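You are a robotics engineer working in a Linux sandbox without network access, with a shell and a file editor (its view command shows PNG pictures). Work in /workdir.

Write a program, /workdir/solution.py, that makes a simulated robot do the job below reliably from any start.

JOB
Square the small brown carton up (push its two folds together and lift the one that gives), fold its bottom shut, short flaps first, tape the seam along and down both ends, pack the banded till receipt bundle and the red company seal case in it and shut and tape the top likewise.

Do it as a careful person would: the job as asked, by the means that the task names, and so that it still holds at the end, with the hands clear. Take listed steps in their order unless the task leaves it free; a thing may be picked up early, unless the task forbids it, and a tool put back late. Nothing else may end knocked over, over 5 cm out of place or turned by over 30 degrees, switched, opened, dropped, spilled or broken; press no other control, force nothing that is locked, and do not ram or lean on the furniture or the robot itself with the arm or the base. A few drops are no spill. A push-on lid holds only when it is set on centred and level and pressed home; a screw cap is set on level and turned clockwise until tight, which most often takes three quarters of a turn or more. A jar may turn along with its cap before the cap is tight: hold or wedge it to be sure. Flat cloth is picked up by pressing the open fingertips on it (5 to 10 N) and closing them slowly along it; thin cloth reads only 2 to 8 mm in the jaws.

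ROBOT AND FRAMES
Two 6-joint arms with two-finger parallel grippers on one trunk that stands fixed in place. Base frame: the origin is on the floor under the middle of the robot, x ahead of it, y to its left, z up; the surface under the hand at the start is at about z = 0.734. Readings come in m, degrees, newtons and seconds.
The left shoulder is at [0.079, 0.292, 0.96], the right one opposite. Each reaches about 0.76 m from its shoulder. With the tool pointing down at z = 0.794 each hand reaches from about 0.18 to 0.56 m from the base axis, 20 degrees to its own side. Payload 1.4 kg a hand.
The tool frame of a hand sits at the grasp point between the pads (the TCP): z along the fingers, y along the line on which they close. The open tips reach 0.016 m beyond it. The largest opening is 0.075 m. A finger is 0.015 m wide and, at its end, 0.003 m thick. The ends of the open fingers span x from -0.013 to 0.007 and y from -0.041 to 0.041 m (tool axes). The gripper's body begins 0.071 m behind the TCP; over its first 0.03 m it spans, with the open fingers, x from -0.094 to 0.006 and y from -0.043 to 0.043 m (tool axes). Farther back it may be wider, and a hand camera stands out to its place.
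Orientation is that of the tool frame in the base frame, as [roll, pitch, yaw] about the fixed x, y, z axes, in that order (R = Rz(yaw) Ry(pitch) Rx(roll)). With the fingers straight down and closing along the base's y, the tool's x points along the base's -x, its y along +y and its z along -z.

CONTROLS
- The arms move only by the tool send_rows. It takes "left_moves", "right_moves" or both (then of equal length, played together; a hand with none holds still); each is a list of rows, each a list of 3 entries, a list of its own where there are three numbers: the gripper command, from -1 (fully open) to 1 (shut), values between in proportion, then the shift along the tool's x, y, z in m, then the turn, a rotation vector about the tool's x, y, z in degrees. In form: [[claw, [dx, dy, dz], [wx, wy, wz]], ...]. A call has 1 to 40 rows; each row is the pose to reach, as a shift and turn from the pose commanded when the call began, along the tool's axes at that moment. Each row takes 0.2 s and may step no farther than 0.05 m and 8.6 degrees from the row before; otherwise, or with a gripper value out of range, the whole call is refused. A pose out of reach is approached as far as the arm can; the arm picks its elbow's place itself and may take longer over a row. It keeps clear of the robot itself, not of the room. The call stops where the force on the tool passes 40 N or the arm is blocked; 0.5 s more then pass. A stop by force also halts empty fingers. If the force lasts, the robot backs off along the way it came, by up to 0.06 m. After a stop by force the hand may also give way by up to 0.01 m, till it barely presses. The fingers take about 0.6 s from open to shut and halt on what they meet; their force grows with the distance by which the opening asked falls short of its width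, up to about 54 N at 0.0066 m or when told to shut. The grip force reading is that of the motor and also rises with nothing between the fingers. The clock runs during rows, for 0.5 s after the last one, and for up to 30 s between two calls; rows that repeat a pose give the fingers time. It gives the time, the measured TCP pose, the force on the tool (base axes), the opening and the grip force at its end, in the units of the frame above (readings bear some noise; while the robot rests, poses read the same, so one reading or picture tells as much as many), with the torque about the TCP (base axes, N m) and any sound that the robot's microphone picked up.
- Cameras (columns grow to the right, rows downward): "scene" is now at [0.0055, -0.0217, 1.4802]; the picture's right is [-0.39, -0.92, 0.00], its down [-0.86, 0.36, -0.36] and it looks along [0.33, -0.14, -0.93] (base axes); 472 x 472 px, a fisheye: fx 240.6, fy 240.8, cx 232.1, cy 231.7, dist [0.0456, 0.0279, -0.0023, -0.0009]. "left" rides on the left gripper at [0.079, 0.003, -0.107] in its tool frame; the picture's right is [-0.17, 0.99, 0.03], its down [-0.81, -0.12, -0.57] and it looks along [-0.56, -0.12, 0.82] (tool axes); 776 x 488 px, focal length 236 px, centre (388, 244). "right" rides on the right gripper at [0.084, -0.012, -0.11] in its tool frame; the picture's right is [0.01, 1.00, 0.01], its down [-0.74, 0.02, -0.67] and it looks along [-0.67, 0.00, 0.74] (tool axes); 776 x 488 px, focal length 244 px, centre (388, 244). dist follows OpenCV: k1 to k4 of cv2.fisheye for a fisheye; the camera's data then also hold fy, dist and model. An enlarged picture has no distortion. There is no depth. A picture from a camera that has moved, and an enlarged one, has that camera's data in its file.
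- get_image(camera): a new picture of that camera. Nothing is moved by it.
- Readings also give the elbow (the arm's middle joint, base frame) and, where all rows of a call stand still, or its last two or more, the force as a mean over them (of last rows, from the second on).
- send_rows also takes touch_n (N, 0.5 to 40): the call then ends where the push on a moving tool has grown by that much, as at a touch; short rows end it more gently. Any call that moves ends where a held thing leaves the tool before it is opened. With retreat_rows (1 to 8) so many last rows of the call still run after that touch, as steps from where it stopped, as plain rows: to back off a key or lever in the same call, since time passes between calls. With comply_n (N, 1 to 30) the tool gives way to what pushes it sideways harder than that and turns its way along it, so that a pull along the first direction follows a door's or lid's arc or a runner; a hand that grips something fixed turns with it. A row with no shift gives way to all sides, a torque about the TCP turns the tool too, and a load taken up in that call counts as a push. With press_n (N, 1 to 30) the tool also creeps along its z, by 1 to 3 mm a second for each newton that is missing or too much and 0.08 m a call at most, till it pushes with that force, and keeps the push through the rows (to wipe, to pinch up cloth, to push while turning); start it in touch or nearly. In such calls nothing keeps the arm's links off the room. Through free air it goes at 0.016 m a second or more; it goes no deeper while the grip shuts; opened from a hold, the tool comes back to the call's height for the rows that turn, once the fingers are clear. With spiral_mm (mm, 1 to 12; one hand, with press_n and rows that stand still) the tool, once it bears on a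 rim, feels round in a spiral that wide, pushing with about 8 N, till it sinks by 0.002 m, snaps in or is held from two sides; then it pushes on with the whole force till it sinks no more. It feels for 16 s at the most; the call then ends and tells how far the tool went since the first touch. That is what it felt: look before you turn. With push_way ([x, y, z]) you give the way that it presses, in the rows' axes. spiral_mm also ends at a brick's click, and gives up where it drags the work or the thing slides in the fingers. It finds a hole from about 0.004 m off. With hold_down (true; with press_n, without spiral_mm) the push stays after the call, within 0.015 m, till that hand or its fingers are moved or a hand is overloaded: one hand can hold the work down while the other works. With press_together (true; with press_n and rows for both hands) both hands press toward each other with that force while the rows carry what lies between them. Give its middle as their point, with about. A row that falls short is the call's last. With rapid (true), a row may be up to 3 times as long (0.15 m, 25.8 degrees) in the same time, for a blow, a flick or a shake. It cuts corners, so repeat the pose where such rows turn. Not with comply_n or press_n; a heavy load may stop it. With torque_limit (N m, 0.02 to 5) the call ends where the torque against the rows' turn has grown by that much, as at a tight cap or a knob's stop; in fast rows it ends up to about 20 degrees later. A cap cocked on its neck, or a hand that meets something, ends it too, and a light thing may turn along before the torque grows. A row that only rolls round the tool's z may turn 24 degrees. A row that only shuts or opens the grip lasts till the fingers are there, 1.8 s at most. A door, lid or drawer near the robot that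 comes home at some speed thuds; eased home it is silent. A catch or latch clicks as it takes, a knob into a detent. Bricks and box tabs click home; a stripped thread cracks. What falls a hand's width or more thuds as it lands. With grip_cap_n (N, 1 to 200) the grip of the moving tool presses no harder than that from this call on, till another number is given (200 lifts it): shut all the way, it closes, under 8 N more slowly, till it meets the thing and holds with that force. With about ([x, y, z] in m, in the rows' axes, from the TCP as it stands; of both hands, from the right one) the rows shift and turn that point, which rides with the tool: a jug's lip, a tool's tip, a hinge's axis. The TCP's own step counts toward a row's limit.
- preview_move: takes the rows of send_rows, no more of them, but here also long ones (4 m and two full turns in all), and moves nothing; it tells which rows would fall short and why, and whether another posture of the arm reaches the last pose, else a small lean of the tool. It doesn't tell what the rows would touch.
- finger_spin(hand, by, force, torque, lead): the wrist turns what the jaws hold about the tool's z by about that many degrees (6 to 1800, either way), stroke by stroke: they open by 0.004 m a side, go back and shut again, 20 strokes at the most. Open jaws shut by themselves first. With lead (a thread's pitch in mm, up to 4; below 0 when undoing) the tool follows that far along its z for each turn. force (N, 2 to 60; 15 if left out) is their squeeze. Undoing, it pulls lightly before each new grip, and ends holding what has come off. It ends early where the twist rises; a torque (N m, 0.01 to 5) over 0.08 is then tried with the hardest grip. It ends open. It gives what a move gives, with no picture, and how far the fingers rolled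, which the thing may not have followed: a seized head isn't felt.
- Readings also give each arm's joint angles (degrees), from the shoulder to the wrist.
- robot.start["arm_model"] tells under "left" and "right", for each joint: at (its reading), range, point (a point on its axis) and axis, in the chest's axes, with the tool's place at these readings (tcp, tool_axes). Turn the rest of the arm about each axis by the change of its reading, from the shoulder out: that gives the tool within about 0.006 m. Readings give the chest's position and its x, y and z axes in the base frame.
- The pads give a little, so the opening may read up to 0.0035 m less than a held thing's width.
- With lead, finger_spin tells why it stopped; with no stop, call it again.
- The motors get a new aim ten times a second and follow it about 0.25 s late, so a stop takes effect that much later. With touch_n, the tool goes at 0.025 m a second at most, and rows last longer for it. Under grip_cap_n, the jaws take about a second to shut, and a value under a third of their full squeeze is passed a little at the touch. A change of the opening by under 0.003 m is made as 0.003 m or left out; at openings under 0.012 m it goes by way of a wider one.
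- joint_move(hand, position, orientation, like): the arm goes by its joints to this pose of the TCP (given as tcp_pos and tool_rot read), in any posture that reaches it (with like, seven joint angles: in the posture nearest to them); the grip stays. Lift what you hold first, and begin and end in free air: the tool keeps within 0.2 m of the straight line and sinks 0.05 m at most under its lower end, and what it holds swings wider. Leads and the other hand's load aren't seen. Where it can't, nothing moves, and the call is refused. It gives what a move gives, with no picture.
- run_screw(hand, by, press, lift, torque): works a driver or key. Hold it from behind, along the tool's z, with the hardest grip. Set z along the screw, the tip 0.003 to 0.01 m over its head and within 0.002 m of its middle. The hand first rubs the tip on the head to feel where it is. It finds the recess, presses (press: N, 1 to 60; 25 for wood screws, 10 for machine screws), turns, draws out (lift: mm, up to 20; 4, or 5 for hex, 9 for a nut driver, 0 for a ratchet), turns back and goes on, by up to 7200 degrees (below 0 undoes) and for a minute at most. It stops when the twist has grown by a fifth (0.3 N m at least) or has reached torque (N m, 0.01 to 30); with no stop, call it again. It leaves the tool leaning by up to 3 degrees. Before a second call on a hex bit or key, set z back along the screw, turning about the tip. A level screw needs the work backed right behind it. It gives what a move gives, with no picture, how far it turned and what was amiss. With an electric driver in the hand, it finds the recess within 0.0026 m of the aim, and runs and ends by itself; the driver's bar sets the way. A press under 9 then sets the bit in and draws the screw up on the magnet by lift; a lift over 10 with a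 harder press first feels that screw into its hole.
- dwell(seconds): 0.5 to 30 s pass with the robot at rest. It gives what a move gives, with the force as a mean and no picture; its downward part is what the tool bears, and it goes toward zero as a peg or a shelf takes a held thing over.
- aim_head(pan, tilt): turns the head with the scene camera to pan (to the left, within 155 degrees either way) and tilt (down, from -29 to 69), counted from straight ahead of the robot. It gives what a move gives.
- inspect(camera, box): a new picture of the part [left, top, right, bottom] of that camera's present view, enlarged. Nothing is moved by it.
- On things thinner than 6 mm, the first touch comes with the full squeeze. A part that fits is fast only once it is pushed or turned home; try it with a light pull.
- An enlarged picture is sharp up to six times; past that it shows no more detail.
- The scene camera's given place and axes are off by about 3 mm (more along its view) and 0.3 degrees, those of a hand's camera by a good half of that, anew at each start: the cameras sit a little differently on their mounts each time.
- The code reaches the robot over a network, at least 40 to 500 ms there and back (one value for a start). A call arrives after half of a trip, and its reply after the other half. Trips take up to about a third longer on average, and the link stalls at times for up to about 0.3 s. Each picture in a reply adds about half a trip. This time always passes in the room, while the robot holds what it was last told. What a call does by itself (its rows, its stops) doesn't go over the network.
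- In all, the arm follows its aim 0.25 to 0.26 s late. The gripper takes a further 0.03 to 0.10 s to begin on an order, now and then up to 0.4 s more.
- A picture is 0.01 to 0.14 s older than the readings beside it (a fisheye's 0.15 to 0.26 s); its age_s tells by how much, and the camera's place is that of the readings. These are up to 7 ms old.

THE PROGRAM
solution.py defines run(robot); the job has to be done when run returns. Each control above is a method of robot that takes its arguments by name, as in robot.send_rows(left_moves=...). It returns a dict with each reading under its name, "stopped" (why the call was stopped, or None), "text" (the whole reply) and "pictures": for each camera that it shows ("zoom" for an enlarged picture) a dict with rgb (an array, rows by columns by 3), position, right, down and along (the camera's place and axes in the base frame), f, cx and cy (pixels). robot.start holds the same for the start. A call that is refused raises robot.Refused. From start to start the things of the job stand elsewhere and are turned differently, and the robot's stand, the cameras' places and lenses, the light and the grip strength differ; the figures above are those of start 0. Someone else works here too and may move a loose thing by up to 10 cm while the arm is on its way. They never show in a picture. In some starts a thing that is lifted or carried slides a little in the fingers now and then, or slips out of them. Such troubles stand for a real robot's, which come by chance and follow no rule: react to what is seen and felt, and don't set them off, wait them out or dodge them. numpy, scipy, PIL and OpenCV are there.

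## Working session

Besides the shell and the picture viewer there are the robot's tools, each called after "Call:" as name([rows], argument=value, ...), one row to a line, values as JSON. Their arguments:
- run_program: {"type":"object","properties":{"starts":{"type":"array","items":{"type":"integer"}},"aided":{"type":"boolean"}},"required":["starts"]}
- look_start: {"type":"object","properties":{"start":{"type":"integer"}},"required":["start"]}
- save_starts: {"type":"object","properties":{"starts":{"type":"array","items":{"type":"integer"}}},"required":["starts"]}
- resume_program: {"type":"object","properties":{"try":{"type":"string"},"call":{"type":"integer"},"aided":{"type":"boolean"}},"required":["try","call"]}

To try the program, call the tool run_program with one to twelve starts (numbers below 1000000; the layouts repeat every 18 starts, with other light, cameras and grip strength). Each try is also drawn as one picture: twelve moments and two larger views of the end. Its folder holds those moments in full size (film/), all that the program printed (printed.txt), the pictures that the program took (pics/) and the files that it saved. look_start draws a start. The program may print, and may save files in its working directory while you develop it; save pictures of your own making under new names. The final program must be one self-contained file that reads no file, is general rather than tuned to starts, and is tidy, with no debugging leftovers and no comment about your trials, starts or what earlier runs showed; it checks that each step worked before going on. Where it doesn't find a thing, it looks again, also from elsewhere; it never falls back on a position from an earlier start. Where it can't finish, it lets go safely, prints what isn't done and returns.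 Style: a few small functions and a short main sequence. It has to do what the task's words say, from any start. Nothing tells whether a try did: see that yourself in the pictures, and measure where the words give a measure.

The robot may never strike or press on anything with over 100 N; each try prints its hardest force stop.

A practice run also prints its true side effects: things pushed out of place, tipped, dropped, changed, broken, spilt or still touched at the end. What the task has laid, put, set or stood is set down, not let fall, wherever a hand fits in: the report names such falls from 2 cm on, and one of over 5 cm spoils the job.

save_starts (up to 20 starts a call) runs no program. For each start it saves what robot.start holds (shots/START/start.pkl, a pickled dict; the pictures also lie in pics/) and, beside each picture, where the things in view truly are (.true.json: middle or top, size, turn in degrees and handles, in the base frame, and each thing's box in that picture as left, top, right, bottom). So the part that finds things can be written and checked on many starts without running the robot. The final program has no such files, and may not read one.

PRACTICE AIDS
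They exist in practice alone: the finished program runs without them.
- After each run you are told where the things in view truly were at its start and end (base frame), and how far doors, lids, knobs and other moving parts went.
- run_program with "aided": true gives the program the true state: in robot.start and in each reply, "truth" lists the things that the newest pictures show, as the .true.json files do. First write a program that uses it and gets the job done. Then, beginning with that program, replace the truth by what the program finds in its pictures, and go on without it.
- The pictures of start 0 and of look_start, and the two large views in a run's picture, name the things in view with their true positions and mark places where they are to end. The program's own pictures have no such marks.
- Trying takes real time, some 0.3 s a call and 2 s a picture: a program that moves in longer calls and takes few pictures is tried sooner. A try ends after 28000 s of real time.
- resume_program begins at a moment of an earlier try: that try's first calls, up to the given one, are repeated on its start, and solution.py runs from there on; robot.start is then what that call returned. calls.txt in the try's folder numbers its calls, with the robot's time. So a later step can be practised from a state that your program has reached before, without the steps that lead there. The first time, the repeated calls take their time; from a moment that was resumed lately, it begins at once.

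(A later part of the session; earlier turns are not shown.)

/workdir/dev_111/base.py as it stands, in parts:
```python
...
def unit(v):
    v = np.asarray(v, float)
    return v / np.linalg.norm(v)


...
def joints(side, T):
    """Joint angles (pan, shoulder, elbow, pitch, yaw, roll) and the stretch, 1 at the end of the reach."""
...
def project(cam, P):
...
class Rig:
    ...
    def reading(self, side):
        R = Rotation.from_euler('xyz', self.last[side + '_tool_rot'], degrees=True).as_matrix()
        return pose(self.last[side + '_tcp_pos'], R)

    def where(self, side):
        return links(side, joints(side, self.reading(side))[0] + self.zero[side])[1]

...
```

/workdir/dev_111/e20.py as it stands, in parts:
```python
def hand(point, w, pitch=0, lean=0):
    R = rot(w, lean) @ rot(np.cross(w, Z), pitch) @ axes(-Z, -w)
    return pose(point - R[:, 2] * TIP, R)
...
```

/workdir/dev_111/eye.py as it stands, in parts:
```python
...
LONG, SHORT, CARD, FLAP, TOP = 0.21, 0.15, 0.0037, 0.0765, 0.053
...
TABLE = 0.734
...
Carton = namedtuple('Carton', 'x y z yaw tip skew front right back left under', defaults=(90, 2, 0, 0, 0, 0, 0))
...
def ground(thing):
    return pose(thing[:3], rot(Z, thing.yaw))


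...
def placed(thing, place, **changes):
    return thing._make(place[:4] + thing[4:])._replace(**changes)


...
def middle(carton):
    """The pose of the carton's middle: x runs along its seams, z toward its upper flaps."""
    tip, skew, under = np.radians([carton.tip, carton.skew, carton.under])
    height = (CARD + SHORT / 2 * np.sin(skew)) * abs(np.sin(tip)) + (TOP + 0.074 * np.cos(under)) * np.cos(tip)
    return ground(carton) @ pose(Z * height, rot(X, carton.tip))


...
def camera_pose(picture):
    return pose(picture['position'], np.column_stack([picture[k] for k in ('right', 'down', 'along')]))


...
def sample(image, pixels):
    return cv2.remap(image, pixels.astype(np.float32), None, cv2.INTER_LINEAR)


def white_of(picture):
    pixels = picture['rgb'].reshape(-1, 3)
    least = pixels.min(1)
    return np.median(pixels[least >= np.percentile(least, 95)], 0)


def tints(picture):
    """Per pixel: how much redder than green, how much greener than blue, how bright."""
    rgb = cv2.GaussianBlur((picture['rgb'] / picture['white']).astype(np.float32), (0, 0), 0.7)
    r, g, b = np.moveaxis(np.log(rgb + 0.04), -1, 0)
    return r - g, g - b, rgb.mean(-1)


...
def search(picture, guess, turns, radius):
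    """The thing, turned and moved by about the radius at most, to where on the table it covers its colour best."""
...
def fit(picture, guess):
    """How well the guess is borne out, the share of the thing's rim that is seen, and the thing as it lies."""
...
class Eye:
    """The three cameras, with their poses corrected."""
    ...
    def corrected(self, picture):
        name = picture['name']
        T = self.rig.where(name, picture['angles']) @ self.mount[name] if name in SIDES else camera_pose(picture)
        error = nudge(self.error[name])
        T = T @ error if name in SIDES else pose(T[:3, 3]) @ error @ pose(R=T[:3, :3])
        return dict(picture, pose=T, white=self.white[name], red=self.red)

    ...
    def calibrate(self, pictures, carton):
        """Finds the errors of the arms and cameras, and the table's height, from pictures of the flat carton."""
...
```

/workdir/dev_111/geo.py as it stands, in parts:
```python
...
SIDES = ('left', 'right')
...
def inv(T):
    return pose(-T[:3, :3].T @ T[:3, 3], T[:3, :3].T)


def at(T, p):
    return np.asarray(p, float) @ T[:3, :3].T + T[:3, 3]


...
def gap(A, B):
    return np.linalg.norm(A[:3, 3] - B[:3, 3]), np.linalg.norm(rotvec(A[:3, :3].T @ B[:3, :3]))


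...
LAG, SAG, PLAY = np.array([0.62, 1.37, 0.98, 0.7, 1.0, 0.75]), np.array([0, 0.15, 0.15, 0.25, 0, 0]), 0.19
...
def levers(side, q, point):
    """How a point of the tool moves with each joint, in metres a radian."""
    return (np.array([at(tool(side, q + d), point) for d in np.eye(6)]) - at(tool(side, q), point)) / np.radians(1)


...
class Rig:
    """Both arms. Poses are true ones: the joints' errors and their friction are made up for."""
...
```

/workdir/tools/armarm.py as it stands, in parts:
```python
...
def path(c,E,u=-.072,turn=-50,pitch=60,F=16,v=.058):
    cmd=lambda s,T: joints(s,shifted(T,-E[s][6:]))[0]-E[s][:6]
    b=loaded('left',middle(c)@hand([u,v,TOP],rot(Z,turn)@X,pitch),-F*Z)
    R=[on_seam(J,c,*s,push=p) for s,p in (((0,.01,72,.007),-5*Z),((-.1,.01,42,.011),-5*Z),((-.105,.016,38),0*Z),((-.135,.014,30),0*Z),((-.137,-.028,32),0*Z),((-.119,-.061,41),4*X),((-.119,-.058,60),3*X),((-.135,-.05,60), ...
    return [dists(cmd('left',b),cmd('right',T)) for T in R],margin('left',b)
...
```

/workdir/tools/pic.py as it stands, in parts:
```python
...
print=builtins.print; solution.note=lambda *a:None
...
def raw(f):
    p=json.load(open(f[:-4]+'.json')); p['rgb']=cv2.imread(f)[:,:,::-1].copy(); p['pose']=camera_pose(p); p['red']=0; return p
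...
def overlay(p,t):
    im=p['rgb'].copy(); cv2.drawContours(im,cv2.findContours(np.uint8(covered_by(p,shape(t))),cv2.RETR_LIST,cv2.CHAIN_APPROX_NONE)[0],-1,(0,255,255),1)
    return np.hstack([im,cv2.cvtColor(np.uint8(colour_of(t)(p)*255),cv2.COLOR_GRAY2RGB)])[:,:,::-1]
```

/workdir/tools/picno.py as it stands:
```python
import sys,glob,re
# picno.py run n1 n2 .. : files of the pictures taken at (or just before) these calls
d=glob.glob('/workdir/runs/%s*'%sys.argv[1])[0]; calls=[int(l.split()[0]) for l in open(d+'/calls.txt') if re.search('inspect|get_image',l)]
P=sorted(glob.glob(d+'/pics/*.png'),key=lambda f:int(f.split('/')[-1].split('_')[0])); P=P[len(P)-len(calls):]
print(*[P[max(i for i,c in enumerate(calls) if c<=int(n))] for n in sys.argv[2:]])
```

View /tmp/m.png

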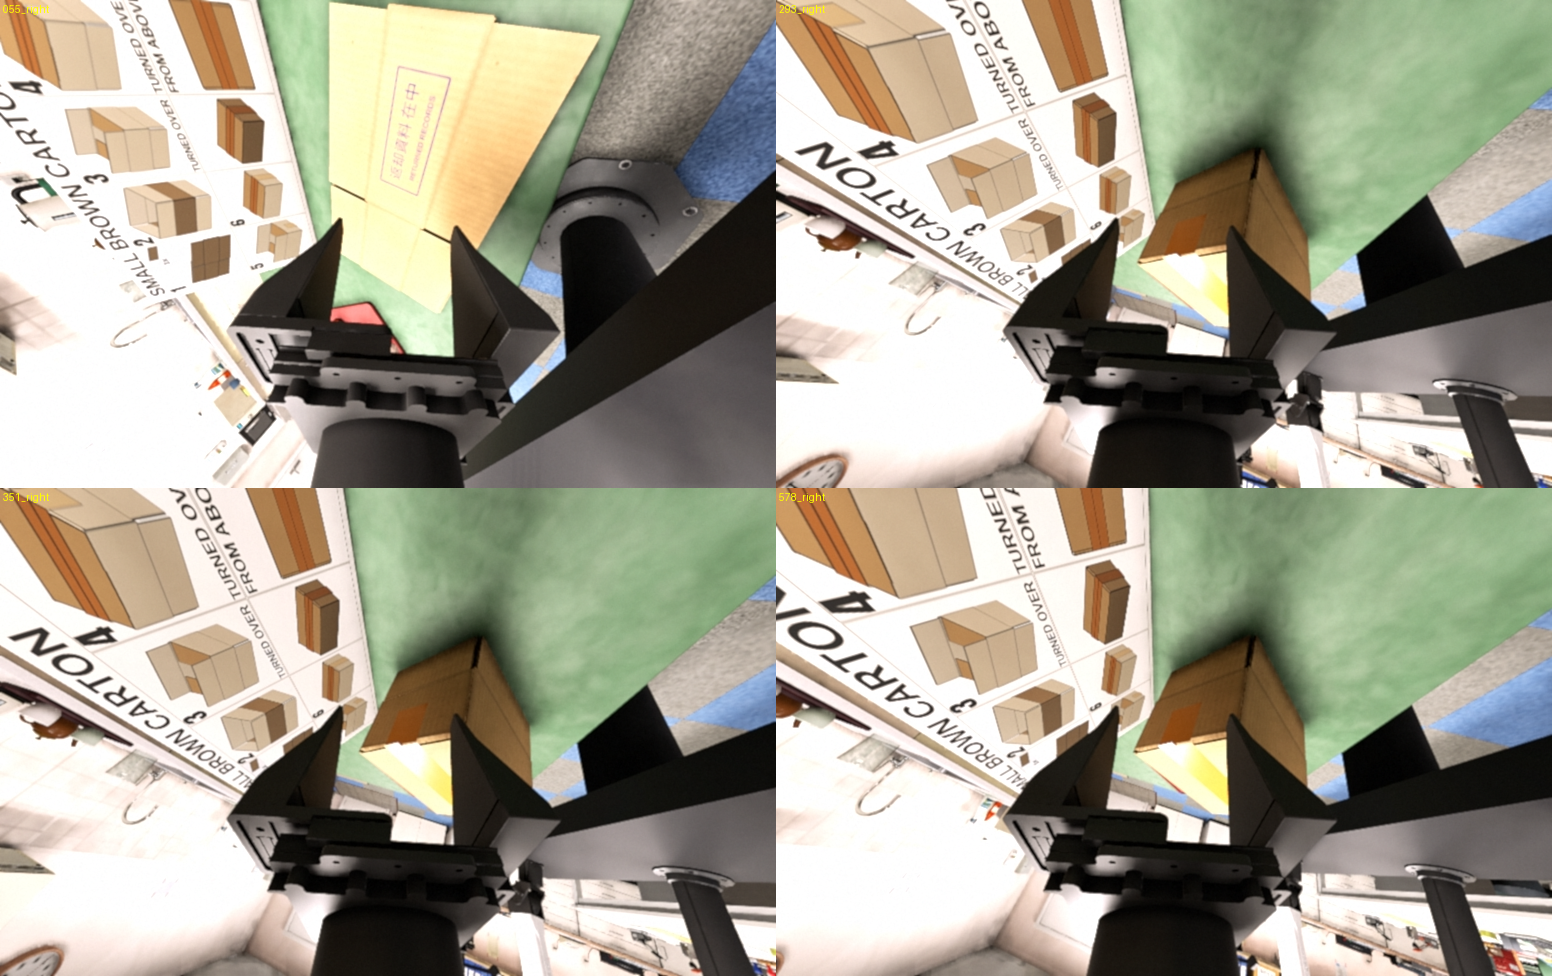

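```bash
cd /workdir && cat dev/geo.py | sed -n 1,330p
```

```text
"""Erects a flat carton, tapes its bottom, packs two things into it and tapes its top."""
from collections import namedtuple
from contextlib import suppress
from itertools import chain, combinations, pairwise, product

import cv2
import numpy as np
from scipy.spatial.transform import Rotation

X, Y, Z = np.eye(3)
SIDES = ('left', 'right')
WIDE, TIP = 0.075, 0.016


class Trouble(Exception):
    """A step has not worked."""


# ---------------------------------------------------------------- poses

def unit(v):
    return np.asarray(v, float) / np.linalg.norm(v)


def rot(axis, deg):
    return cv2.Rodrigues(unit(axis) * np.radians(deg))[0]


def rotvec(R):
    return np.degrees(Rotation.from_matrix(R).as_rotvec())


def pose(p=(0, 0, 0), R=np.eye(3)):
    T = np.eye(4)
    T[:3, :3], T[:3, 3] = R, p
    return T


def nudge(d):
    """The pose of a shift in mm and a turn in degrees."""
    return pose(np.divide(d[:3], 1000), cv2.Rodrigues(np.radians(d[3:]))[0])


def axes(z, x):
    z = unit(z)
    x = unit(x - z * np.dot(x, z))
    return np.column_stack([x, np.cross(z, x), z])


def inv(T):
    return pose(-T[:3, :3].T @ T[:3, 3], T[:3, :3].T)


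def at(T, p):
    return np.asarray(p, float) @ T[:3, :3].T + T[:3, 3]


def shifted(T, d):
    return pose(T[:3, 3] + d, T[:3, :3])


def above(T, height):
    return shifted(T, Z * height)


def backed(T, distance):
    return T @ pose(-Z * distance)


def blend(A, B, t):
    turn = np.radians(rotvec(A[:3, :3].T @ B[:3, :3]))
    return pose(A[:3, 3] + t * (B[:3, 3] - A[:3, 3]), A[:3, :3] @ cv2.Rodrigues(t * turn)[0])


def gap(A, B):
    return np.linalg.norm(A[:3, 3] - B[:3, 3]), np.linalg.norm(rotvec(A[:3, :3].T @ B[:3, :3]))


def tips(T):
    return at(T, Z * TIP)


def span(A, B):
    return np.linalg.norm(tips(A) - tips(B))


def hand(point, away, pitch=0, lean=0):
    """The fingertips on a point, the camera opposite to `away`: pitched toward that way, then leaned about it."""
    R = rot(away, lean) @ rot(np.cross(away, Z), pitch) @ axes(-Z, -away)
    return pose(point - R[:, 2] * TIP, R)


# ---------------------------------------------------------------- arms

BASE = {'left': np.array([0.06, 0.3, 0.96]), 'right': np.array([0.06, -0.3, 0.96])}
LIMITS = np.array([[-148, 148], [-88, 118], [2, 175], [-88, 88], [-88, 88], [-118, 118]], float)
UPPER, FORE, BEND, WRIST, HAND = 0.264, 0.2523, 13.76, 0.074, np.array([0.0445, 0, 0.166])
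STIFFNESS = np.array([80, 80, 80, 10, 10, 10])
LAG, SAG, PLAY = np.array([0.62, 1.37, 0.98, 0.7, 1.0, 0.75]), np.array([0, 0.15, 0.15, 0.25, 0, 0]), 0.19
PARKED = {'left': np.array([60, -10, 100, 80, 0, 0.]), 'right': np.array([-70, -10, 100, 80, 0, 0.])}
RAISED = {'left': np.array([-25, 5, 85, 75, 0, 0.]), 'right': np.array([25, 5, 85, 75, 0, 0.])}


def joints(side, T):
    """Joint angles (pan, shoulder, elbow, pitch, yaw, roll) and the stretch, 1 at the end of the reach."""
    R = T[:3, :3]
    w = T[:3, 3] - R @ HAND - BASE[side]
    pan = np.arctan2(w[1], w[0])
    out, across = np.array([np.cos(pan), np.sin(pan), 0]), np.array([-np.sin(pan), np.cos(pan), 0])
    pitch, yaw = np.arctan2(R[:, 2] @ out, R[2, 2]) % (2 * np.pi), np.arcsin(np.clip(R[:, 2] @ across, -1, 1))
    unrolled = out * np.cos(pitch) - Z * np.sin(pitch)
    roll = np.arctan2(-unrolled @ R[:, 1], unrolled @ R[:, 0])
    r, h = w @ out - 0.02 - WRIST * np.sin(pitch), w[2] - WRIST * np.cos(pitch)
    elbow = np.arccos(np.clip((r * r + h * h - UPPER ** 2 - FORE ** 2) / (2 * UPPER * FORE), -1, 1))
    shoulder = np.arctan2(r, h) - np.arctan2(FORE * np.sin(elbow), UPPER + FORE * np.cos(elbow))
    q = np.degrees([pan, shoulder, elbow, pitch - shoulder - elbow, yaw, roll]) + [0, 0, BEND, -BEND, 0, 0]
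    return q, np.hypot(r, h) / (UPPER + FORE)


def tool(side, q):
    """The pose of the tool at these joint angles."""
    slopes = np.radians([q[1], q[1] + q[2] - BEND, q[1] + q[2] + q[3]])
    lengths, pan = np.array([UPPER, FORE, WRIST]), rot(Z, q[0])
    R = pan @ rot(Y, q[1] + q[2] + q[3]) @ rot(X, -q[4]) @ rot(Z, q[5])
    return pose(BASE[side] + pan @ [0.02 + lengths @ np.sin(slopes), 0, lengths @ np.cos(slopes)] + R @ HAND, R)


def bent(side, T, change):
    return tool(side, joints(side, T)[0] + change)


def arc(side, A, B):
    """Poses from one to the other with all joints turning evenly; they crowd at the end, for a soft stop."""
    a, b = joints(side, A)[0], joints(side, B)[0]
    return [tool(side, a + t * (b - a)) for t in (*np.linspace(0, 0.95, 9), 0.98, 0.993, 1)]


def margin(side, T):
    """Degrees left to the nearest joint limit, or their like to the robot's own body; below 0 out of reach."""
    q, stretch = joints(side, T)
    beyond = np.maximum(abs(at(T, [[0, 0, 0], [0.084, 0, -0.122], -HAND])) - [0.14, 0.38, 0.9], 0)
    body = (np.linalg.norm(beyond, axis=1) - [0.04, 0.035, 0.072]).min()
    return min((q - LIMITS[:, 0]).min(), (LIMITS[:, 1] - q).min(), (0.975 - stretch) * 250, body * 400)


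def levers(side, q, point):
    """How a point of the tool moves with each joint, in metres a radian."""
    return (np.array([at(tool(side, q + d), point) for d in np.eye(6)]) - at(tool(side, q), point)) / np.radians(1)


def loaded(side, T, force, point=(0, 0, TIP)):
    """The pose to ask for, so that the soft arm stands at T while this point of the tool pushes with the force."""
    q, stretch = joints(side, T)
    if stretch >= 1 or not np.any(force):
        return T
    return tool(side, q + np.degrees(levers(side, q, point) @ force / STIFFNESS))


def ease(side, way):
    return min(margin(side, T) for T in way)


def easiest_of(side, choices, way):
    """The first choice whose way lies well within reach, else the best."""
    tried = []
    for choice in choices:
        tried.append((ease(side, way(choice)), choice))
        if tried[-1][0] > 10:
            break
    return max(tried, key=lambda t: t[0])[1]


def easiest(side, ways):
    return easiest_of(side, ways, list)


class Rig:
    """Both arms. Poses are true ones: the joints' errors and their friction are made up for."""

    def __init__(self, robot):
        self.robot, self.last = robot, robot.dwell(seconds=0.5)
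        self.error = {s: np.zeros(9) for s in SIDES}
        self.lead = {s: np.zeros(6) for s in SIDES}
        self.jaws = {s: WIDE for s in SIDES}
        self.sent, self.goal, self.in_step = {}, {}, {}
        for side in SIDES:
            self.restart(side)

    def reading(self, side):
        R = Rotation.from_euler('xyz', self.last[side + '_tool_rot'], degrees=True).as_matrix()
        return pose(self.last[side + '_tcp_pos'], R)

    def angles(self, side):
        """The joint angles with the gears' play, which the hand's weight or the last move has taken up."""
        q = joints(side, self.reading(side))[0]
        wrist = np.tanh(levers(side, q, [-0.035, 0, -0.105])[3:, 2] / 0.012)
        return q - PLAY * np.r_[self.lead[side][0] / LAG[0], 0, 0, wrist]

    def where(self, side, angles=None):
        angles = self.angles(side) if angles is None else angles
        return shifted(tool(side, angles + self.error[side][:6]), self.error[side][6:])

    def lag(self, side, T):
        """By how much the joints fall short of a pose."""
        return joints(side, T)[0] - joints(side, self.where(side))[0]

    def opening(self, side):
        return self.last[side + '_opening']

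    def restart(self, side):
        """Makes the commanded pose a known one. Close to the robot's body that is refused, and has to wait."""
        self.sent[side], self.in_step[side] = self.reading(side), False
        with suppress(self.robot.Refused):
            self.last = self.robot.joint_move(hand=side, position=self.last[side + '_tcp_pos'],
                                              orientation=self.last[side + '_tool_rot'])
            self.in_step[side] = True
        self.goal[side], self.lead[side] = self.where(side), np.zeros(6)

    def row(self, side, T):
        old, new = (joints(side, shifted(U, -self.error[side][6:]))[0] for U in (self.goal[side], T))
        self.goal[side], self.lead[side] = T, np.clip(self.lead[side] + 3 * (new - old), -LAG, LAG)
        return tool(side, np.clip(new - self.error[side][:6] + self.lead[side] - SAG, *(LIMITS + [0.5, -0.5]).T))

    def send(self, aims, **options):
        steps = {s: [inv(self.sent[s]) @ aim[s] for aim in aims] for s in aims[0]}
        rows = {s + '_moves': [[1 - 2 * self.jaws[s] / WIDE, D[:3, 3].tolist(), rotvec(D[:3, :3]).tolist()]
                               for D in steps[s]] for s in steps}
        try:
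            self.last = self.robot.send_rows(**rows, **options)
        except self.robot.Refused as refusal:
            self.last = dict(self.last, stopped=str(refusal))
        self.sent.update(aims[-1])
        trouble = self.last['stopped'] or 'short by' in self.last['text'] and 'an arm falls short'
        if trouble:
            note('short', self.last['text'])
            for side in SIDES if self.last['stopped'] else aims[0]:
                self.restart(side)
            raise Trouble(trouble)

    def move(self, left=None, right=None, speed=0.15, spin=30):
        """Takes one hand or both through poses; lists of equal length are played together."""
        ways = {s: list(np.reshape(w, (-1, 4, 4))) for s, w in zip(SIDES, (left, right)) if w is not None}
        if min(ease(s, w) for s, w in ways.items()) < -6:
            raise Trouble('a place is out of reach')
        ways = {s: [self.goal[s], *w, w[-1]] for s, w in ways.items()}
        aims = [{s: self.sent[s] for s in ways}]
        for i in range(min(map(len, ways.values())) - 1):
            count = int(np.max([np.divide(gap(*w[i:i + 2]), (speed / 5, spin / 5)) for w in ways.values()])) + 1
            for t in np.arange(1, count + 1) / count:
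                old, new = aims[-1], {s: self.row(s, blend(*w[i:i + 2], t)) for s, w in ways.items()}
                parts = int(np.max([np.divide(gap(old[s], new[s]), (0.049, 8.4)) for s in ways])) + 1
                aims += [{s: blend(old[s], new[s], (k + 1) / parts) for s in ways} for k in range(parts)]
        for first in range(1, len(aims), 40):
            self.send(aims[first:first + 40])

    def swing(self, left=None, right=None):
        """Takes one hand or both to a pose by the joints."""
        self.move(**{s: arc(s, self.goal[s], T)[1:] for s, T in zip(SIDES, (left, right)) if T is not None}, speed=0.22, spin=40)

    def grip(self, **widths):
        """Sets the jaws. Letting a thing go may end the call early, so it is then sent again."""
        self.jaws.update(widths)
        for _ in range(2):
            with suppress(Trouble):
                return self.send([{s: self.sent[s] for s in widths}] * 3)

    def let_down(self, **widths):
        """Slackens the grip, so that a heavy thing in it settles, and then opens the jaws."""
        for cap in (4, 200, 200):
            with suppress(Trouble):
                self.send([{s: self.sent[s] for s in widths}] * 3, grip_cap_n=cap)
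            self.jaws.update(widths)

    def take(self, **widths):
        self.grip(**dict.fromkeys(widths, 0))
        self.check_hold(**widths)

    def require(self, fact, otherwise):
        if not fact:
            raise Trouble(otherwise)

    def check_hold(self, **widths):
        for side, width in widths.items():
            self.require(width / 4 < self.opening(side) < width + 0.012, f'the {side} hand does not hold what it should')

    def park(self, *sides):
        self.swing(**{s: tool(s, PARKED[s]) for s in sides or SIDES})
        for side in sides or SIDES:
            if not self.in_step[side] or span(self.where(side), self.goal[side]) > 0.007:
                self.restart(side)
```

```bash
cd /workdir && cat tools/ends.py; cat runs/114_start221/pics/293_right.json; ls runs/114_start221/pics | grep png | tr '\n' ' '; grep -n "seen_from\|eye\.\(picture\|zoom\)" dev/moves.py dev/plan.py; grep -n "green\|brown\|tints\|pale\|fiery" dev/moves.py dev/plan.py
```

```text
import sys,glob,re,cv2,numpy as np
# ends.py RUN..: for each run the taped bottom, the packed carton, the taped top, its first end, and the last view
rows=[]
for run in sys.argv[1:]:
  for d in sorted(glob.glob('/workdir/runs/%s*'%run)):
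    P=sorted(glob.glob(d+'/pics/*.png'),key=lambda f:int(f.split('/')[-1].split('_')[0])); R=[i for i,f in enumerate(P) if 'right' in f and i>30]; L=[i for i,f in enumerate(P) if 'left' in f and i>30]
    checks=[i for i in R if not any(abs(i-l)<3 for l in L)]
    F=sorted(glob.glob(d+'/film/*.png'))
    pick=[P[checks[0]-1],P[checks[0]],P[L[-2]+2],P[checks[-1]-1],P[checks[-1]]] if checks else P[-5:]
    ims=[]
    for f in pick:
        im=cv2.imread(f); 
        if im.shape[1]>600: im=im[:400,130:530]
        ims.append(cv2.resize(im,(220,220),interpolation=cv2.INTER_AREA))
    row=np.hstack(ims); cv2.putText(row,d.split('start')[1],(3,15),0,.55,(0,255,255),2); rows.append(row)
cv2.imwrite('/tmp/m.png',np.vstack(rows))
{"position": [0.5004, -0.4359, 1.0352], "right": [-0.9608, -0.0314, -0.2754], "down": [-0.2488, 0.5351, 0.8072], "along": [0.1221, 0.8441, -0.522], "f": 216.3, "cx": 388.0, "cy": 244.0, "age_s": 0.052}000_left.png 000_right.png 000_scene.png 007_scene.png 008_left.png 009_right.png 013_scene.png 014_zoom.png 015_zoom.png 019_left.png 023_left.png 027_left.png 030_left.png 034_left.png 038_left.png 041_left.png 045_left.png 051_right.png 055_right.png 059_right.png 063_right.png 068_right.png 072_right.png 076_right.png 080_right.png 082_zoom.png 085_scene.png 086_zoom.png 087_zoom.png 088_zoom.png 091_zoom.png 104_zoom.png 105_zoom.png 108_zoom.png 112_zoom.png 114_zoom.png 126_zoom.png 127_zoom.png 130_zoom.png 139_zoom.png 140_zoom.png 143_zoom.png 152_zoom.png 155_zoom.png 163_zoom.png 165_zoom.png 173_zoom.png 174_zoom.png 176_zoom.png 178_zoom.png 196_zoom.png 198_zoom.png 206_zoom.png 208_zoom.png 216_zoom.png 217_zoom.png 219_zoom.png 235_zoom.png 236_zoom.png 237_zoom.png 240_zoom.png 244_right.png 250_zoom.png 254_left.png 256_zoom.png 259_right.png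 289_zoom.png 290_zoom.png 293_right.png 295_zoom.png 296_zoom.png 298_zoom.png 303_right.png 309_zoom.png 312_left.png 314_zoom.png 318_right.png 347_zoom.png 348_zoom.png 351_right.png 353_zoom.png 354_zoom.png 356_zoom.png 361_right.png 367_zoom.png 370_left.png 372_zoom.png 375_right.png 404_zoom.png 405_zoom.png 408_right.png 411_zoom.png 412_zoom.png 414_zoom.png 418_right.png 424_zoom.png 427_left.png 429_zoom.png 432_right.png 461_zoom.png 462_zoom.png 465_right.png 467_zoom.png 468_zoom.png 470_zoom.png 475_right.png 481_zoom.png 484_left.png 486_zoom.png 489_right.png 518_zoom.png 519_zoom.png 522_right.png 524_zoom.png 525_zoom.png 527_zoom.png 531_right.png 537_zoom.png 540_left.png 542_zoom.png 545_right.png 574_zoom.png 575_zoom.png 578_right.png 588_zoom.png 590_zoom.png 602_zoom.png dev/moves.py:289:    hover, pick = on_item(placed(item, job.seen_from('left', item)), *tilt)
dev/moves.py:352:    down = across(job.seen_from('left', carton), pitch)
dev/moves.py:354:    held = placed(carton, job.seen_from('scene', carton))
dev/plan.py:46:    def seen_from(self, side, thing):
```

```bash
cd /workdir && ls runs/114_start221; head -12 runs/114_start221/calls.txt | cut -c1-250; cat runs/114_start221/pics/000_right.json; cat tools/seq.py; ls runs/*/D.pkl | wc -l; sed -n 340,362p dev/moves.py
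```

```text
calls.txt
film
film.png
pics
printed.txt
solution.py
1 1.1 s dwell
2 1.9 s joint_move
3 2.6 s joint_move
4 3.8 s aim_head
5 5.4 s dwell
6 5.4 s get_image
7 5.5 s get_image
8 5.6 s get_image
9 10.3 s send_rows
10 11.4 s dwell
11 11.4 s get_image
12 11.7 s inspect
{"position": [0.2266, -0.1444, 1.0838], "right": [-0.0688, 0.9973, -0.0248], "down": [0.8147, 0.0706, 0.5757], "along": [0.5759, 0.0195, -0.8173], "f": 216.3, "cx": 388.0, "cy": 244.0, "age_s": 0.045}import sys,glob
# seq.py RUN from to: the calls with their picture files
r=glob.glob('/workdir/runs/%s*'%sys.argv[1])[0]
C=[l.split() for l in open(f'{r}/calls.txt')]
P=sorted(glob.glob(f'{r}/pics/*.png'),key=lambda f:int(f.split('/')[-1].split('_')[0]))[3:]
k=0;o=[];t=0
for c in C:
    s=c[3][0]+('%.1f'%(float(c[1])-t) if c[3]=='send_rows' else ''); t=float(c[1]); pic=c[3] in('get_image','inspect')
    if pic: s=c[0]+':'+P[k].split('/')[-1][:5]; k+=1
    if int(sys.argv[2])<=int(c[0])<=int(sys.argv[3]): o.append(s)
print(' '.join(o))
73
    job.move(right=over, speed=0.1)


def hold_shut(job, carton):
    """Presses both long flaps down, with one finger of the left hand on each."""
    def across(state, pitch):
        return middle(state) @ hand([-0.06, 0, TOP], X, pitch)

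    pitch = easiest_of('left', PITCHES[1:], lambda p: hovering([across(carton, p)], 0.09))
    job.jaws['left'] = WIDE
    job.approach(carton, left=above(across(carton, pitch), 0.09) @ pose(Y * 0.02))
    job.move(left=above(across(carton, pitch), 0.075), speed=0.04)
    down = across(job.seen_from('left', carton), pitch)
    job.move(left=[above(down, 0.065), down, loaded('left', down, -16 * Z)], speed=0.05)
    held = placed(carton, job.seen_from('scene', carton))
    job.require(is_at(held, carton, 0.012, 6) and abs(job.where('left') - down)[2, 3] < 0.018, 'the flaps are not both down')
```

Call:
save_starts(starts=[200,201,203,204,205,206,207,208,209,210,211,212,213,214,215,216,217,218,219,221])

```text
shots/200: start.pkl, pics/000_scene.true.json, pics/000_right.true.json, pics/000_left.true.json
shots/201: start.pkl, pics/000_scene.true.json, pics/000_right.true.json, pics/000_left.true.json
shots/203: start.pkl, pics/000_scene.true.json, pics/000_right.true.json, pics/000_left.true.json
shots/204: start.pkl, pics/000_scene.true.json, pics/000_right.true.json, pics/000_left.true.json
shots/205: start.pkl, pics/000_scene.true.json, pics/000_right.true.json, pics/000_left.true.json
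shots/206: start.pkl, pics/000_scene.true.json, pics/000_right.true.json, pics/000_left.true.json
shots/207: start.pkl, pics/000_scene.true.json, pics/000_right.true.json, pics/000_left.true.json
shots/208: start.pkl, pics/000_scene.true.json, pics/000_right.true.json, pics/000_left.true.json
shots/209: start.pkl, pics/000_scene.true.json, pics/000_right.true.json, pics/000_left.true.json
shots/210: start.pkl, pics/000_scene.true.json, pics/000_right.true.json, pics/000_left.true.json
shots/211: start.pkl, pics/000_scene.true.json, pics/000_right.true.json, pics/000_left.true.json
shots/212: start.pkl, pics/000_scene.true.json, pics/000_right.true.json, pics/000_left.true.json
shots/213: start.pkl, pics/000_scene.true.json, pics/000_right.true.json, pics/000_left.true.json
shots/214: start.pkl, pics/000_scene.true.json, pics/000_right.true.json, pics/000_left.true.json
shots/215: start.pkl, pics/000_scene.true.json, pics/000_right.true.json, pics/000_left.true.json
shots/216: start.pkl, pics/000_scene.true.json, pics/000_right.true.json, pics/000_left.true.json
shots/217: start.pkl, pics/000_scene.true.json, pics/000_right.true.json, pics/000_left.true.json
shots/218: start.pkl, pics/000_scene.true.json, pics/000_right.true.json, pics/000_left.true.json
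shots/219: start.pkl, pics/000_scene.true.json, pics/000_right.true.json, pics/000_left.true.json
shots/221: start.pkl, pics/000_scene.true.json, pics/000_right.true.json, pics/000_left.true.json
```

Call:
save_starts(starts=[202,220,222,223,109,112,114,119,126,127,128,138,143,147,149,151])

```text
shots/202: start.pkl, pics/000_scene.true.json, pics/000_right.true.json, pics/000_left.true.json
shots/220: start.pkl, pics/000_scene.true.json, pics/000_right.true.json, pics/000_left.true.json
shots/222: start.pkl, pics/000_scene.true.json, pics/000_right.true.json, pics/000_left.true.json
shots/223: start.pkl, pics/000_scene.true.json, pics/000_right.true.json, pics/000_left.true.json
shots/109: start.pkl, pics/000_scene.true.json, pics/000_right.true.json, pics/000_left.true.json
shots/112: start.pkl, pics/000_scene.true.json, pics/000_right.true.json, pics/000_left.true.json
shots/114: start.pkl, pics/000_scene.true.json, pics/000_right.true.json, pics/000_left.true.json
shots/119: start.pkl, pics/000_scene.true.json, pics/000_right.true.json, pics/000_left.true.json
shots/126: start.pkl, pics/000_scene.true.json, pics/000_right.true.json, pics/000_left.true.json
shots/127: start.pkl, pics/000_scene.true.json, pics/000_right.true.json, pics/000_left.true.json
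shots/128: start.pkl, pics/000_scene.true.json, pics/000_right.true.json, pics/000_left.true.json
shots/138: start.pkl, pics/000_scene.true.json, pics/000_right.true.json, pics/000_left.true.json
shots/143: start.pkl, pics/000_scene.true.json, pics/000_right.true.json, pics/000_left.true.json
shots/147: start.pkl, pics/000_scene.true.json, pics/000_right.true.json, pics/000_left.true.json
shots/149: start.pkl, pics/000_scene.true.json, pics/000_right.true.json, pics/000_left.true.json
shots/151: start.pkl, pics/000_scene.true.json, pics/000_right.true.json, pics/000_left.true.json
```

```bash
cd /workdir && export PYTHONPATH=$PYTHONPATH:/workdir/tools && cat > tools/replay.py <<'E'
"""Offline replay of the calibration of a finished run (needs shots/<start>/start.pkl)."""
from pic import *
import os,pickle
def no(f): return int(os.path.basename(f).split('_')[0])
def files(d): return sorted(glob.glob(d+'/pics/*.png'),key=no)
def runs():
    R={}
    for d in sorted(glob.glob('/workdir/runs/*_start*')):
        n=int(d.split('_start')[1]); r=int(os.path.basename(d)[:3])
        if r>=91 and os.path.exists('/workdir/shots/%d/start.pkl'%n) and os.path.exists(d+'/pics/007_scene.png') and len(files(d))>80: R[n]=d
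    return R
def make_eye(d):
    S=pickle.load(open('/workdir/shots/%s/start.pkl'%d.split('_start')[1],'rb'))
    rig=Rig.__new__(Rig); rig.last=S; rig.error={s:np.zeros(9) for s in SIDES}
    e=Eye.__new__(Eye); e.rig=rig
    e.wide={n:raw(d+'/pics/%s_%s.png'%(k,n)) for k,n in (('007','scene'),('008','left'),('009','right'))}
    e.mount={s:inv(rig.reading(s))@camera_pose(S['pictures'][s]) for s in SIDES}
    e.white={n:white_of(p) for n,p in e.wide.items()}; e.error={n:np.zeros(6) for n in e.wide}; e.red=0
    return e
def load(e,f):
    p=raw(f); n='left' if 'left' in f else 'right' if 'right' in f else 'scene'; p['name']=n; p['file']=f
    if n in SIDES:
        T=p['pose']@inv(e.mount[n]); u,_,v=np.linalg.svd(T[:3,:3]); T[:3,:3]=u@v
        q=joints(n,T)[0]; p['angles']=q-PLAY*np.r_[0,0,0,np.tanh(levers(n,q,[-0.035,0,-0.105])[3:,2]/0.012)]
    return e.corrected(p)
def survey(e,d):
    F=files(d)[6:]; k=[i for i,f in enumerate(F) if 'scene' in f]
    hands=lambda a,b:[f for f in F[a:b] if 'left' in f or 'right' in f]
    a,b=[(a,b) for a,b in zip(k,k[1:]) if len(hands(a,b))>8 and b-a<28][-1]
    Zs=[f for f in F[a:b] if 'zoom' in f]
    c=fit(load(e,Zs[0]),search(load(e,F[a]),Carton(0.4,-0.1,TABLE,-90),range(-85,90,5),1))[2]
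    return c,[load(e,f) for f in [Zs[-2]]+hands(a,b)]
def far_ends(e,d,z):
    """(zoom picture, right picture, carton) of each far end check"""
    P=files(d); out=[]
    for i,f in enumerate(P):
        if i>30 and 'right' in f and 'zoom' in P[i-1] and no(f)-no(P[i-1])<=4:
            p=load(e,f); M=e.rig.where('right',p['angles'])@inv(hand([0.18,-0.07,0.09],unit(Y-X),20,-15))
            if M[2,2]<.99: continue
            under=90 if M[2,3]-z<.09 else 0
            c=Carton(M[0,3],M[1,3],z,np.degrees(np.arctan2(M[1,0],M[0,0])),0,90,90,90,90,90,under); q=load(e,P[i-1])
            out.append((q,p,fit(q,c)[2]))
    return out
def cached(d):
    e=make_eye(d); D=pickle.load(open('/tmp/cal/%s.pkl'%os.path.basename(d),'rb')); e.rig.error,e.error,e.white=D['rig'],D['error'],D['white']; return e,Carton(*D['c']),D['share']
def work(d):
    e=make_eye(d); c,P=survey(e,d); c,share=e.calibrate(P,c)
    pickle.dump(dict(rig=e.rig.error,error=e.error,white=e.white,c=tuple(c),share=share),open('/tmp/cal/%s.pkl'%os.path.basename(d),'wb')); return d[14:],round(share,2),round(c.z,4)
if __name__=='__main__':
    os.makedirs('/tmp/cal',exist_ok=True); from multiprocessing import Pool; cv2.setNumThreads(1)
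    with Pool(2) as pool: print(*[' '.join(map(str,r)) for r in pool.map(work,list(runs().values()),1)],sep='; ')
E
time OMP_NUM_THREADS=1 python3 tools/replay.py
```

```text
091_start1 0.89 0.7262; 091_start17 0.89 0.7325; 091_start2 0.76 0.7285; 094_start5 0.89 0.7324; 091_start6 0.88 0.7318; 094_start10 0.87 0.7343; 094_start13 0.84 0.732; 094_start14 0.87 0.7356; 094_start15 0.91 0.726; 094_start3 0.89 0.719; 094_start9 0.88 0.7224; 095_start16 0.86 0.7383; 100_start109 0.87 0.7256; 100_start112 0.87 0.7369; 100_start119 0.87 0.7363; 103_start114 0.86 0.7311; 102_start126 0.84 0.7325; 102_start127 0.88 0.7228; 102_start128 0.75 0.7285; 103_start138 0.87 0.7314; 103_start143 0.86 0.7299; 103_start147 0.84 0.7184; 103_start149 0.89 0.7311; 103_start151 0.92 0.7226; 104_start200 0.71 0.7304; 109_start201 0.89 0.7192; 104_start203 0.91 0.7308; 109_start204 0.88 0.7347; 104_start205 0.89 0.7223; 109_start202 0.87 0.7346; 111_start206 0.89 0.7293; 111_start207 0.87 0.722; 111_start208 0.84 0.7377; 111_start209 0.89 0.7343; 111_start210 0.87 0.7342; 111_start211 0.84 0.7309; 112_start212 0.87 0.7383; 112_start213 0.89 0.7304; 112_start214 0.87 0.7363; 112_start215 0.87 0.7324; 112_start216 0.84 0.7323; 112_start217 0.9 0.7196; 114_start219 0.84 0.7198; 114_start220 0.88 0.7318; 114_start221 0.69 0.7344; 114_start222 0.9 0.7342; 114_start223 0.88 0.722
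real	5m17.525s
user	7m6.874s
sys	0m18.027s
```

```bash
cd /workdir; export PYTHONPATH=$PYTHONPATH:/workdir/tools && cat > /tmp/b.py <<'E'
from replay import *
end = np.array([[0.107, 0, TOP - down] for down in (0.019, 0.036, 0.054)])
ims=[]
for n,d in runs().items():
    e,c,sh=cached(d); o=[]
    for q,p,carton in far_ends(e,d,c.z)[:2]:
        _,share,s=fit(p,carton); seen=placed(carton,s)
        def con(seen):
            lanes = at(middle(seen), np.add(end, np.multiply.outer([[0], [-0.045], [0.045]], Y)))
            y = sample(np.add(*tints(p)[:2]), project(p, lanes)); return (y[0]-y[1:].max(0)).min()
        o.append('sh %.2f d %2.0f %1.0f con %.2f nofit %.2f'%(share,*np.multiply(gap(ground(seen),ground(carton)),[1e3,1]),con(seen),con(carton)))
        if n in (221,200) and len(o)==1: ims.append(overlay(p,seen))
    print(n,e.white['right'].round(),' | '.join(o))
cv2.imwrite('/tmp/m.png',np.vstack(ims))
E
python3 /tmp/b.py
```

```text
1 [228. 214. 236.] sh 0.81 d  2 1 con -0.01 nofit -0.08 | sh 0.81 d  2 1 con 0.68 nofit 0.68
17 [239. 247. 247.] sh 0.80 d  3 1 con 0.84 nofit 0.85
2 [267. 253. 243.] sh 0.76 d  4 1 con 0.63 nofit 0.59 | sh 0.70 d  9 0 con 0.33 nofit 0.28
5 [230. 230. 247.] sh 0.83 d  2 1 con 0.35 nofit 0.36 | sh 0.75 d  3 0 con 0.42 nofit 0.35
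6 [255. 266. 281.] sh 0.80 d  0 1 con 0.59 nofit 0.59 | sh 0.75 d  6 0 con 0.70 nofit 0.73
10 [255. 253. 268.] sh 0.82 d  4 1 con 0.39 nofit 0.39 | sh 0.72 d  8 0 con 0.45 nofit 0.42
13 [234. 239. 236.] sh 0.81 d  1 1 con 1.20 nofit 1.19 | sh 0.81 d  4 1 con 0.91 nofit 0.95
14 [238. 255. 264.] sh 0.79 d  1 0 con 0.46 nofit 0.46 | sh 0.73 d  6 0 con 0.38 nofit 0.38
15 [258. 261. 281.] sh 0.80 d  1 0 con 0.59 nofit 0.60 | sh 0.78 d  6 0 con 0.61 nofit 0.60
3 [249. 254. 245.] sh 0.81 d  1 1 con 0.45 nofit 0.45 | sh 0.81 d  4 1 con 0.59 nofit 0.61
9 [225. 237. 236.] sh 0.82 d  1 0 con 0.48 nofit 0.48 | sh 0.73 d  6 0 con 0.67 nofit 0.74
16 [231. 243. 234.] sh 0.80 d  4 1 con 0.72 nofit 0.75 | sh 0.73 d  8 0 con 0.35 nofit 0.31
109 [220. 245. 274.] sh 0.68 d  3 1 con 0.44 nofit 0.47 | sh 0.75 d  7 1 con 0.55 nofit 0.52
112 [232. 228. 219.] sh 0.84 d  4 0 con 0.53 nofit 0.53 | sh 0.71 d  9 0 con 0.50 nofit 0.53
119 [268. 292. 313.] sh 0.77 d  3 1 con 0.72 nofit 0.69 | sh 0.80 d  5 0 con 0.72 nofit 0.74
114 [267. 287. 349.] sh 0.66 d  3 1 con 0.37 nofit 0.37 | sh 0.67 d  1 1 con 0.41 nofit 0.41
126 [244. 249. 300.] sh 0.82 d  0 1 con 0.50 nofit 0.50 | sh 0.72 d  5 0 con 0.53 nofit 0.62
127 [264. 287. 332.] sh 0.79 d  4 0 con 0.73 nofit 0.70 | sh 0.69 d  2 1 con 0.72 nofit 0.75
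128 [235. 218. 249.] sh 0.72 d  4 1 con 0.47 nofit 0.46 | sh 0.75 d  9 1 con 0.19 nofit 0.17
138 [214. 208. 221.] sh 0.79 d  2 1 con 0.60 nofit 0.69 | sh 0.71 d  7 0 con 0.36 nofit 0.36
143 [210. 232. 251.] sh 0.79 d  3 1 con 0.62 nofit 0.61 | sh 0.74 d  6 0 con 0.63 nofit 0.65
147 [244. 261. 287.] sh 0.80 d  1 1 con 0.36 nofit 0.35 | sh 0.84 d  2 0 con 0.52 nofit 0.51
149 [284. 293. 342.] sh 0.76 d  3 1 con 0.34 nofit 0.31 | sh 0.86 d  4 0 con 0.41 nofit 0.44
151 [260. 258. 245.] sh 0.88 d  1 0 con 0.68 nofit 0.68 | sh 0.77 d  5 0 con 0.87 nofit 0.94
200 [244. 243. 245.] sh 0.72 d  5 1 con 0.57 nofit 0.54 | sh 0.76 d 11 1 con 0.19 nofit 0.12
201 [233. 253. 264.] sh 0.80 d  1 1 con 0.51 nofit 0.56 | sh 0.85 d  4 0 con 0.85 nofit 0.70
203 [240. 234. 260.] sh 0.79 d  4 1 con 0.30 nofit 0.34 | sh 0.70 d  7 0 con 0.32 nofit 0.39
204 [250. 255. 266.] sh 0.79 d  1 1 con 0.47 nofit 0.48 | sh 0.83 d  0 0 con 0.56 nofit 0.56
205 [264. 280. 325.] sh 0.81 d  1 1 con 0.45 nofit 0.45 | sh 0.71 d  4 0 con 0.52 nofit 0.52
202 [248. 255. 266.] sh 0.82 d  4 1 con 0.50 nofit 0.53 | sh 0.73 d  8 0 con 0.56 nofit 0.45
206 [272. 278. 300.] sh 0.81 d  1 1 con 0.58 nofit 0.58 | sh 0.73 d  1 1 con 0.56 nofit 0.55
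207 [262. 278. 308.] sh 0.85 d  5 1 con 0.49 nofit 0.51 | sh 0.74 d 10 0 con 0.71 nofit 0.86
208 [225. 232. 200.] sh 0.80 d  6 1 con 0.87 nofit 0.68 | sh 0.74 d  9 0 con 0.92 nofit 0.82
209 [243. 238. 230.] sh 0.82 d  2 0 con 0.79 nofit 0.85 | sh 0.75 d  1 0 con 0.78 nofit 0.76
210 [241. 238. 249.] sh 0.71 d  4 1 con 0.47 nofit 0.47 | sh 0.75 d  4 0 con 0.34 nofit 0.32
211 [290. 333. 332.] sh 0.74 d  1 1 con 0.80 nofit 0.80 | sh 0.61 d  5 0 con 0.67 nofit 0.68
212 [260. 249. 236.] sh 0.73 d  2 0 con 0.51 nofit 0.56 | sh 0.67 d  6 0 con 0.52 nofit 0.62
213 [252. 271. 281.] sh 0.70 d  1 1 con 0.47 nofit 0.49 | sh 0.72 d  6 0 con 0.47 nofit 0.50
214 [233. 214. 234.] sh 0.47 d 37 1 con -0.63 nofit 0.79 | sh 0.74 d  5 0 con 0.29 nofit 0.27
215 [283. 286. 289.] sh 0.80 d  3 1 con 0.61 nofit 0.60 | sh 0.70 d  5 1 con 0.54 nofit 0.59
216 [278. 288. 308.] sh 0.72 d  2 0 con 0.36 nofit 0.40 | sh 0.70 d  5 0 con 0.49 nofit 0.42
217 [223. 245. 277.] sh 0.85 d  3 1 con 0.55 nofit 0.62 | sh 0.75 d  4 0 con 0.61 nofit 0.66
219 [238. 241. 277.] sh 0.77 d  3 1 con 0.42 nofit 0.44 | sh 0.75 d  6 0 con 0.52 nofit 0.50
220 [249. 262. 242.] sh 0.84 d  4 1 con 0.68 nofit 0.73 | sh 0.75 d  9 0 con 0.66 nofit 0.61
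221 [290. 318. 349.] sh 0.25 d 47 1 con -0.29 nofit 0.43 | sh 0.29 d 46 1 con -0.22 nofit 0.41
222 [223. 246. 249.] sh 0.82 d  3 1 con 0.65 nofit 0.70 | sh 0.77 d  2 0 con 0.80 nofit 0.89
223 [247. 257. 279.] sh 0.82 d  1 1 con 0.54 nofit 0.53 | sh 0.74 d  5 0 con 0.69 nofit 0.71
```

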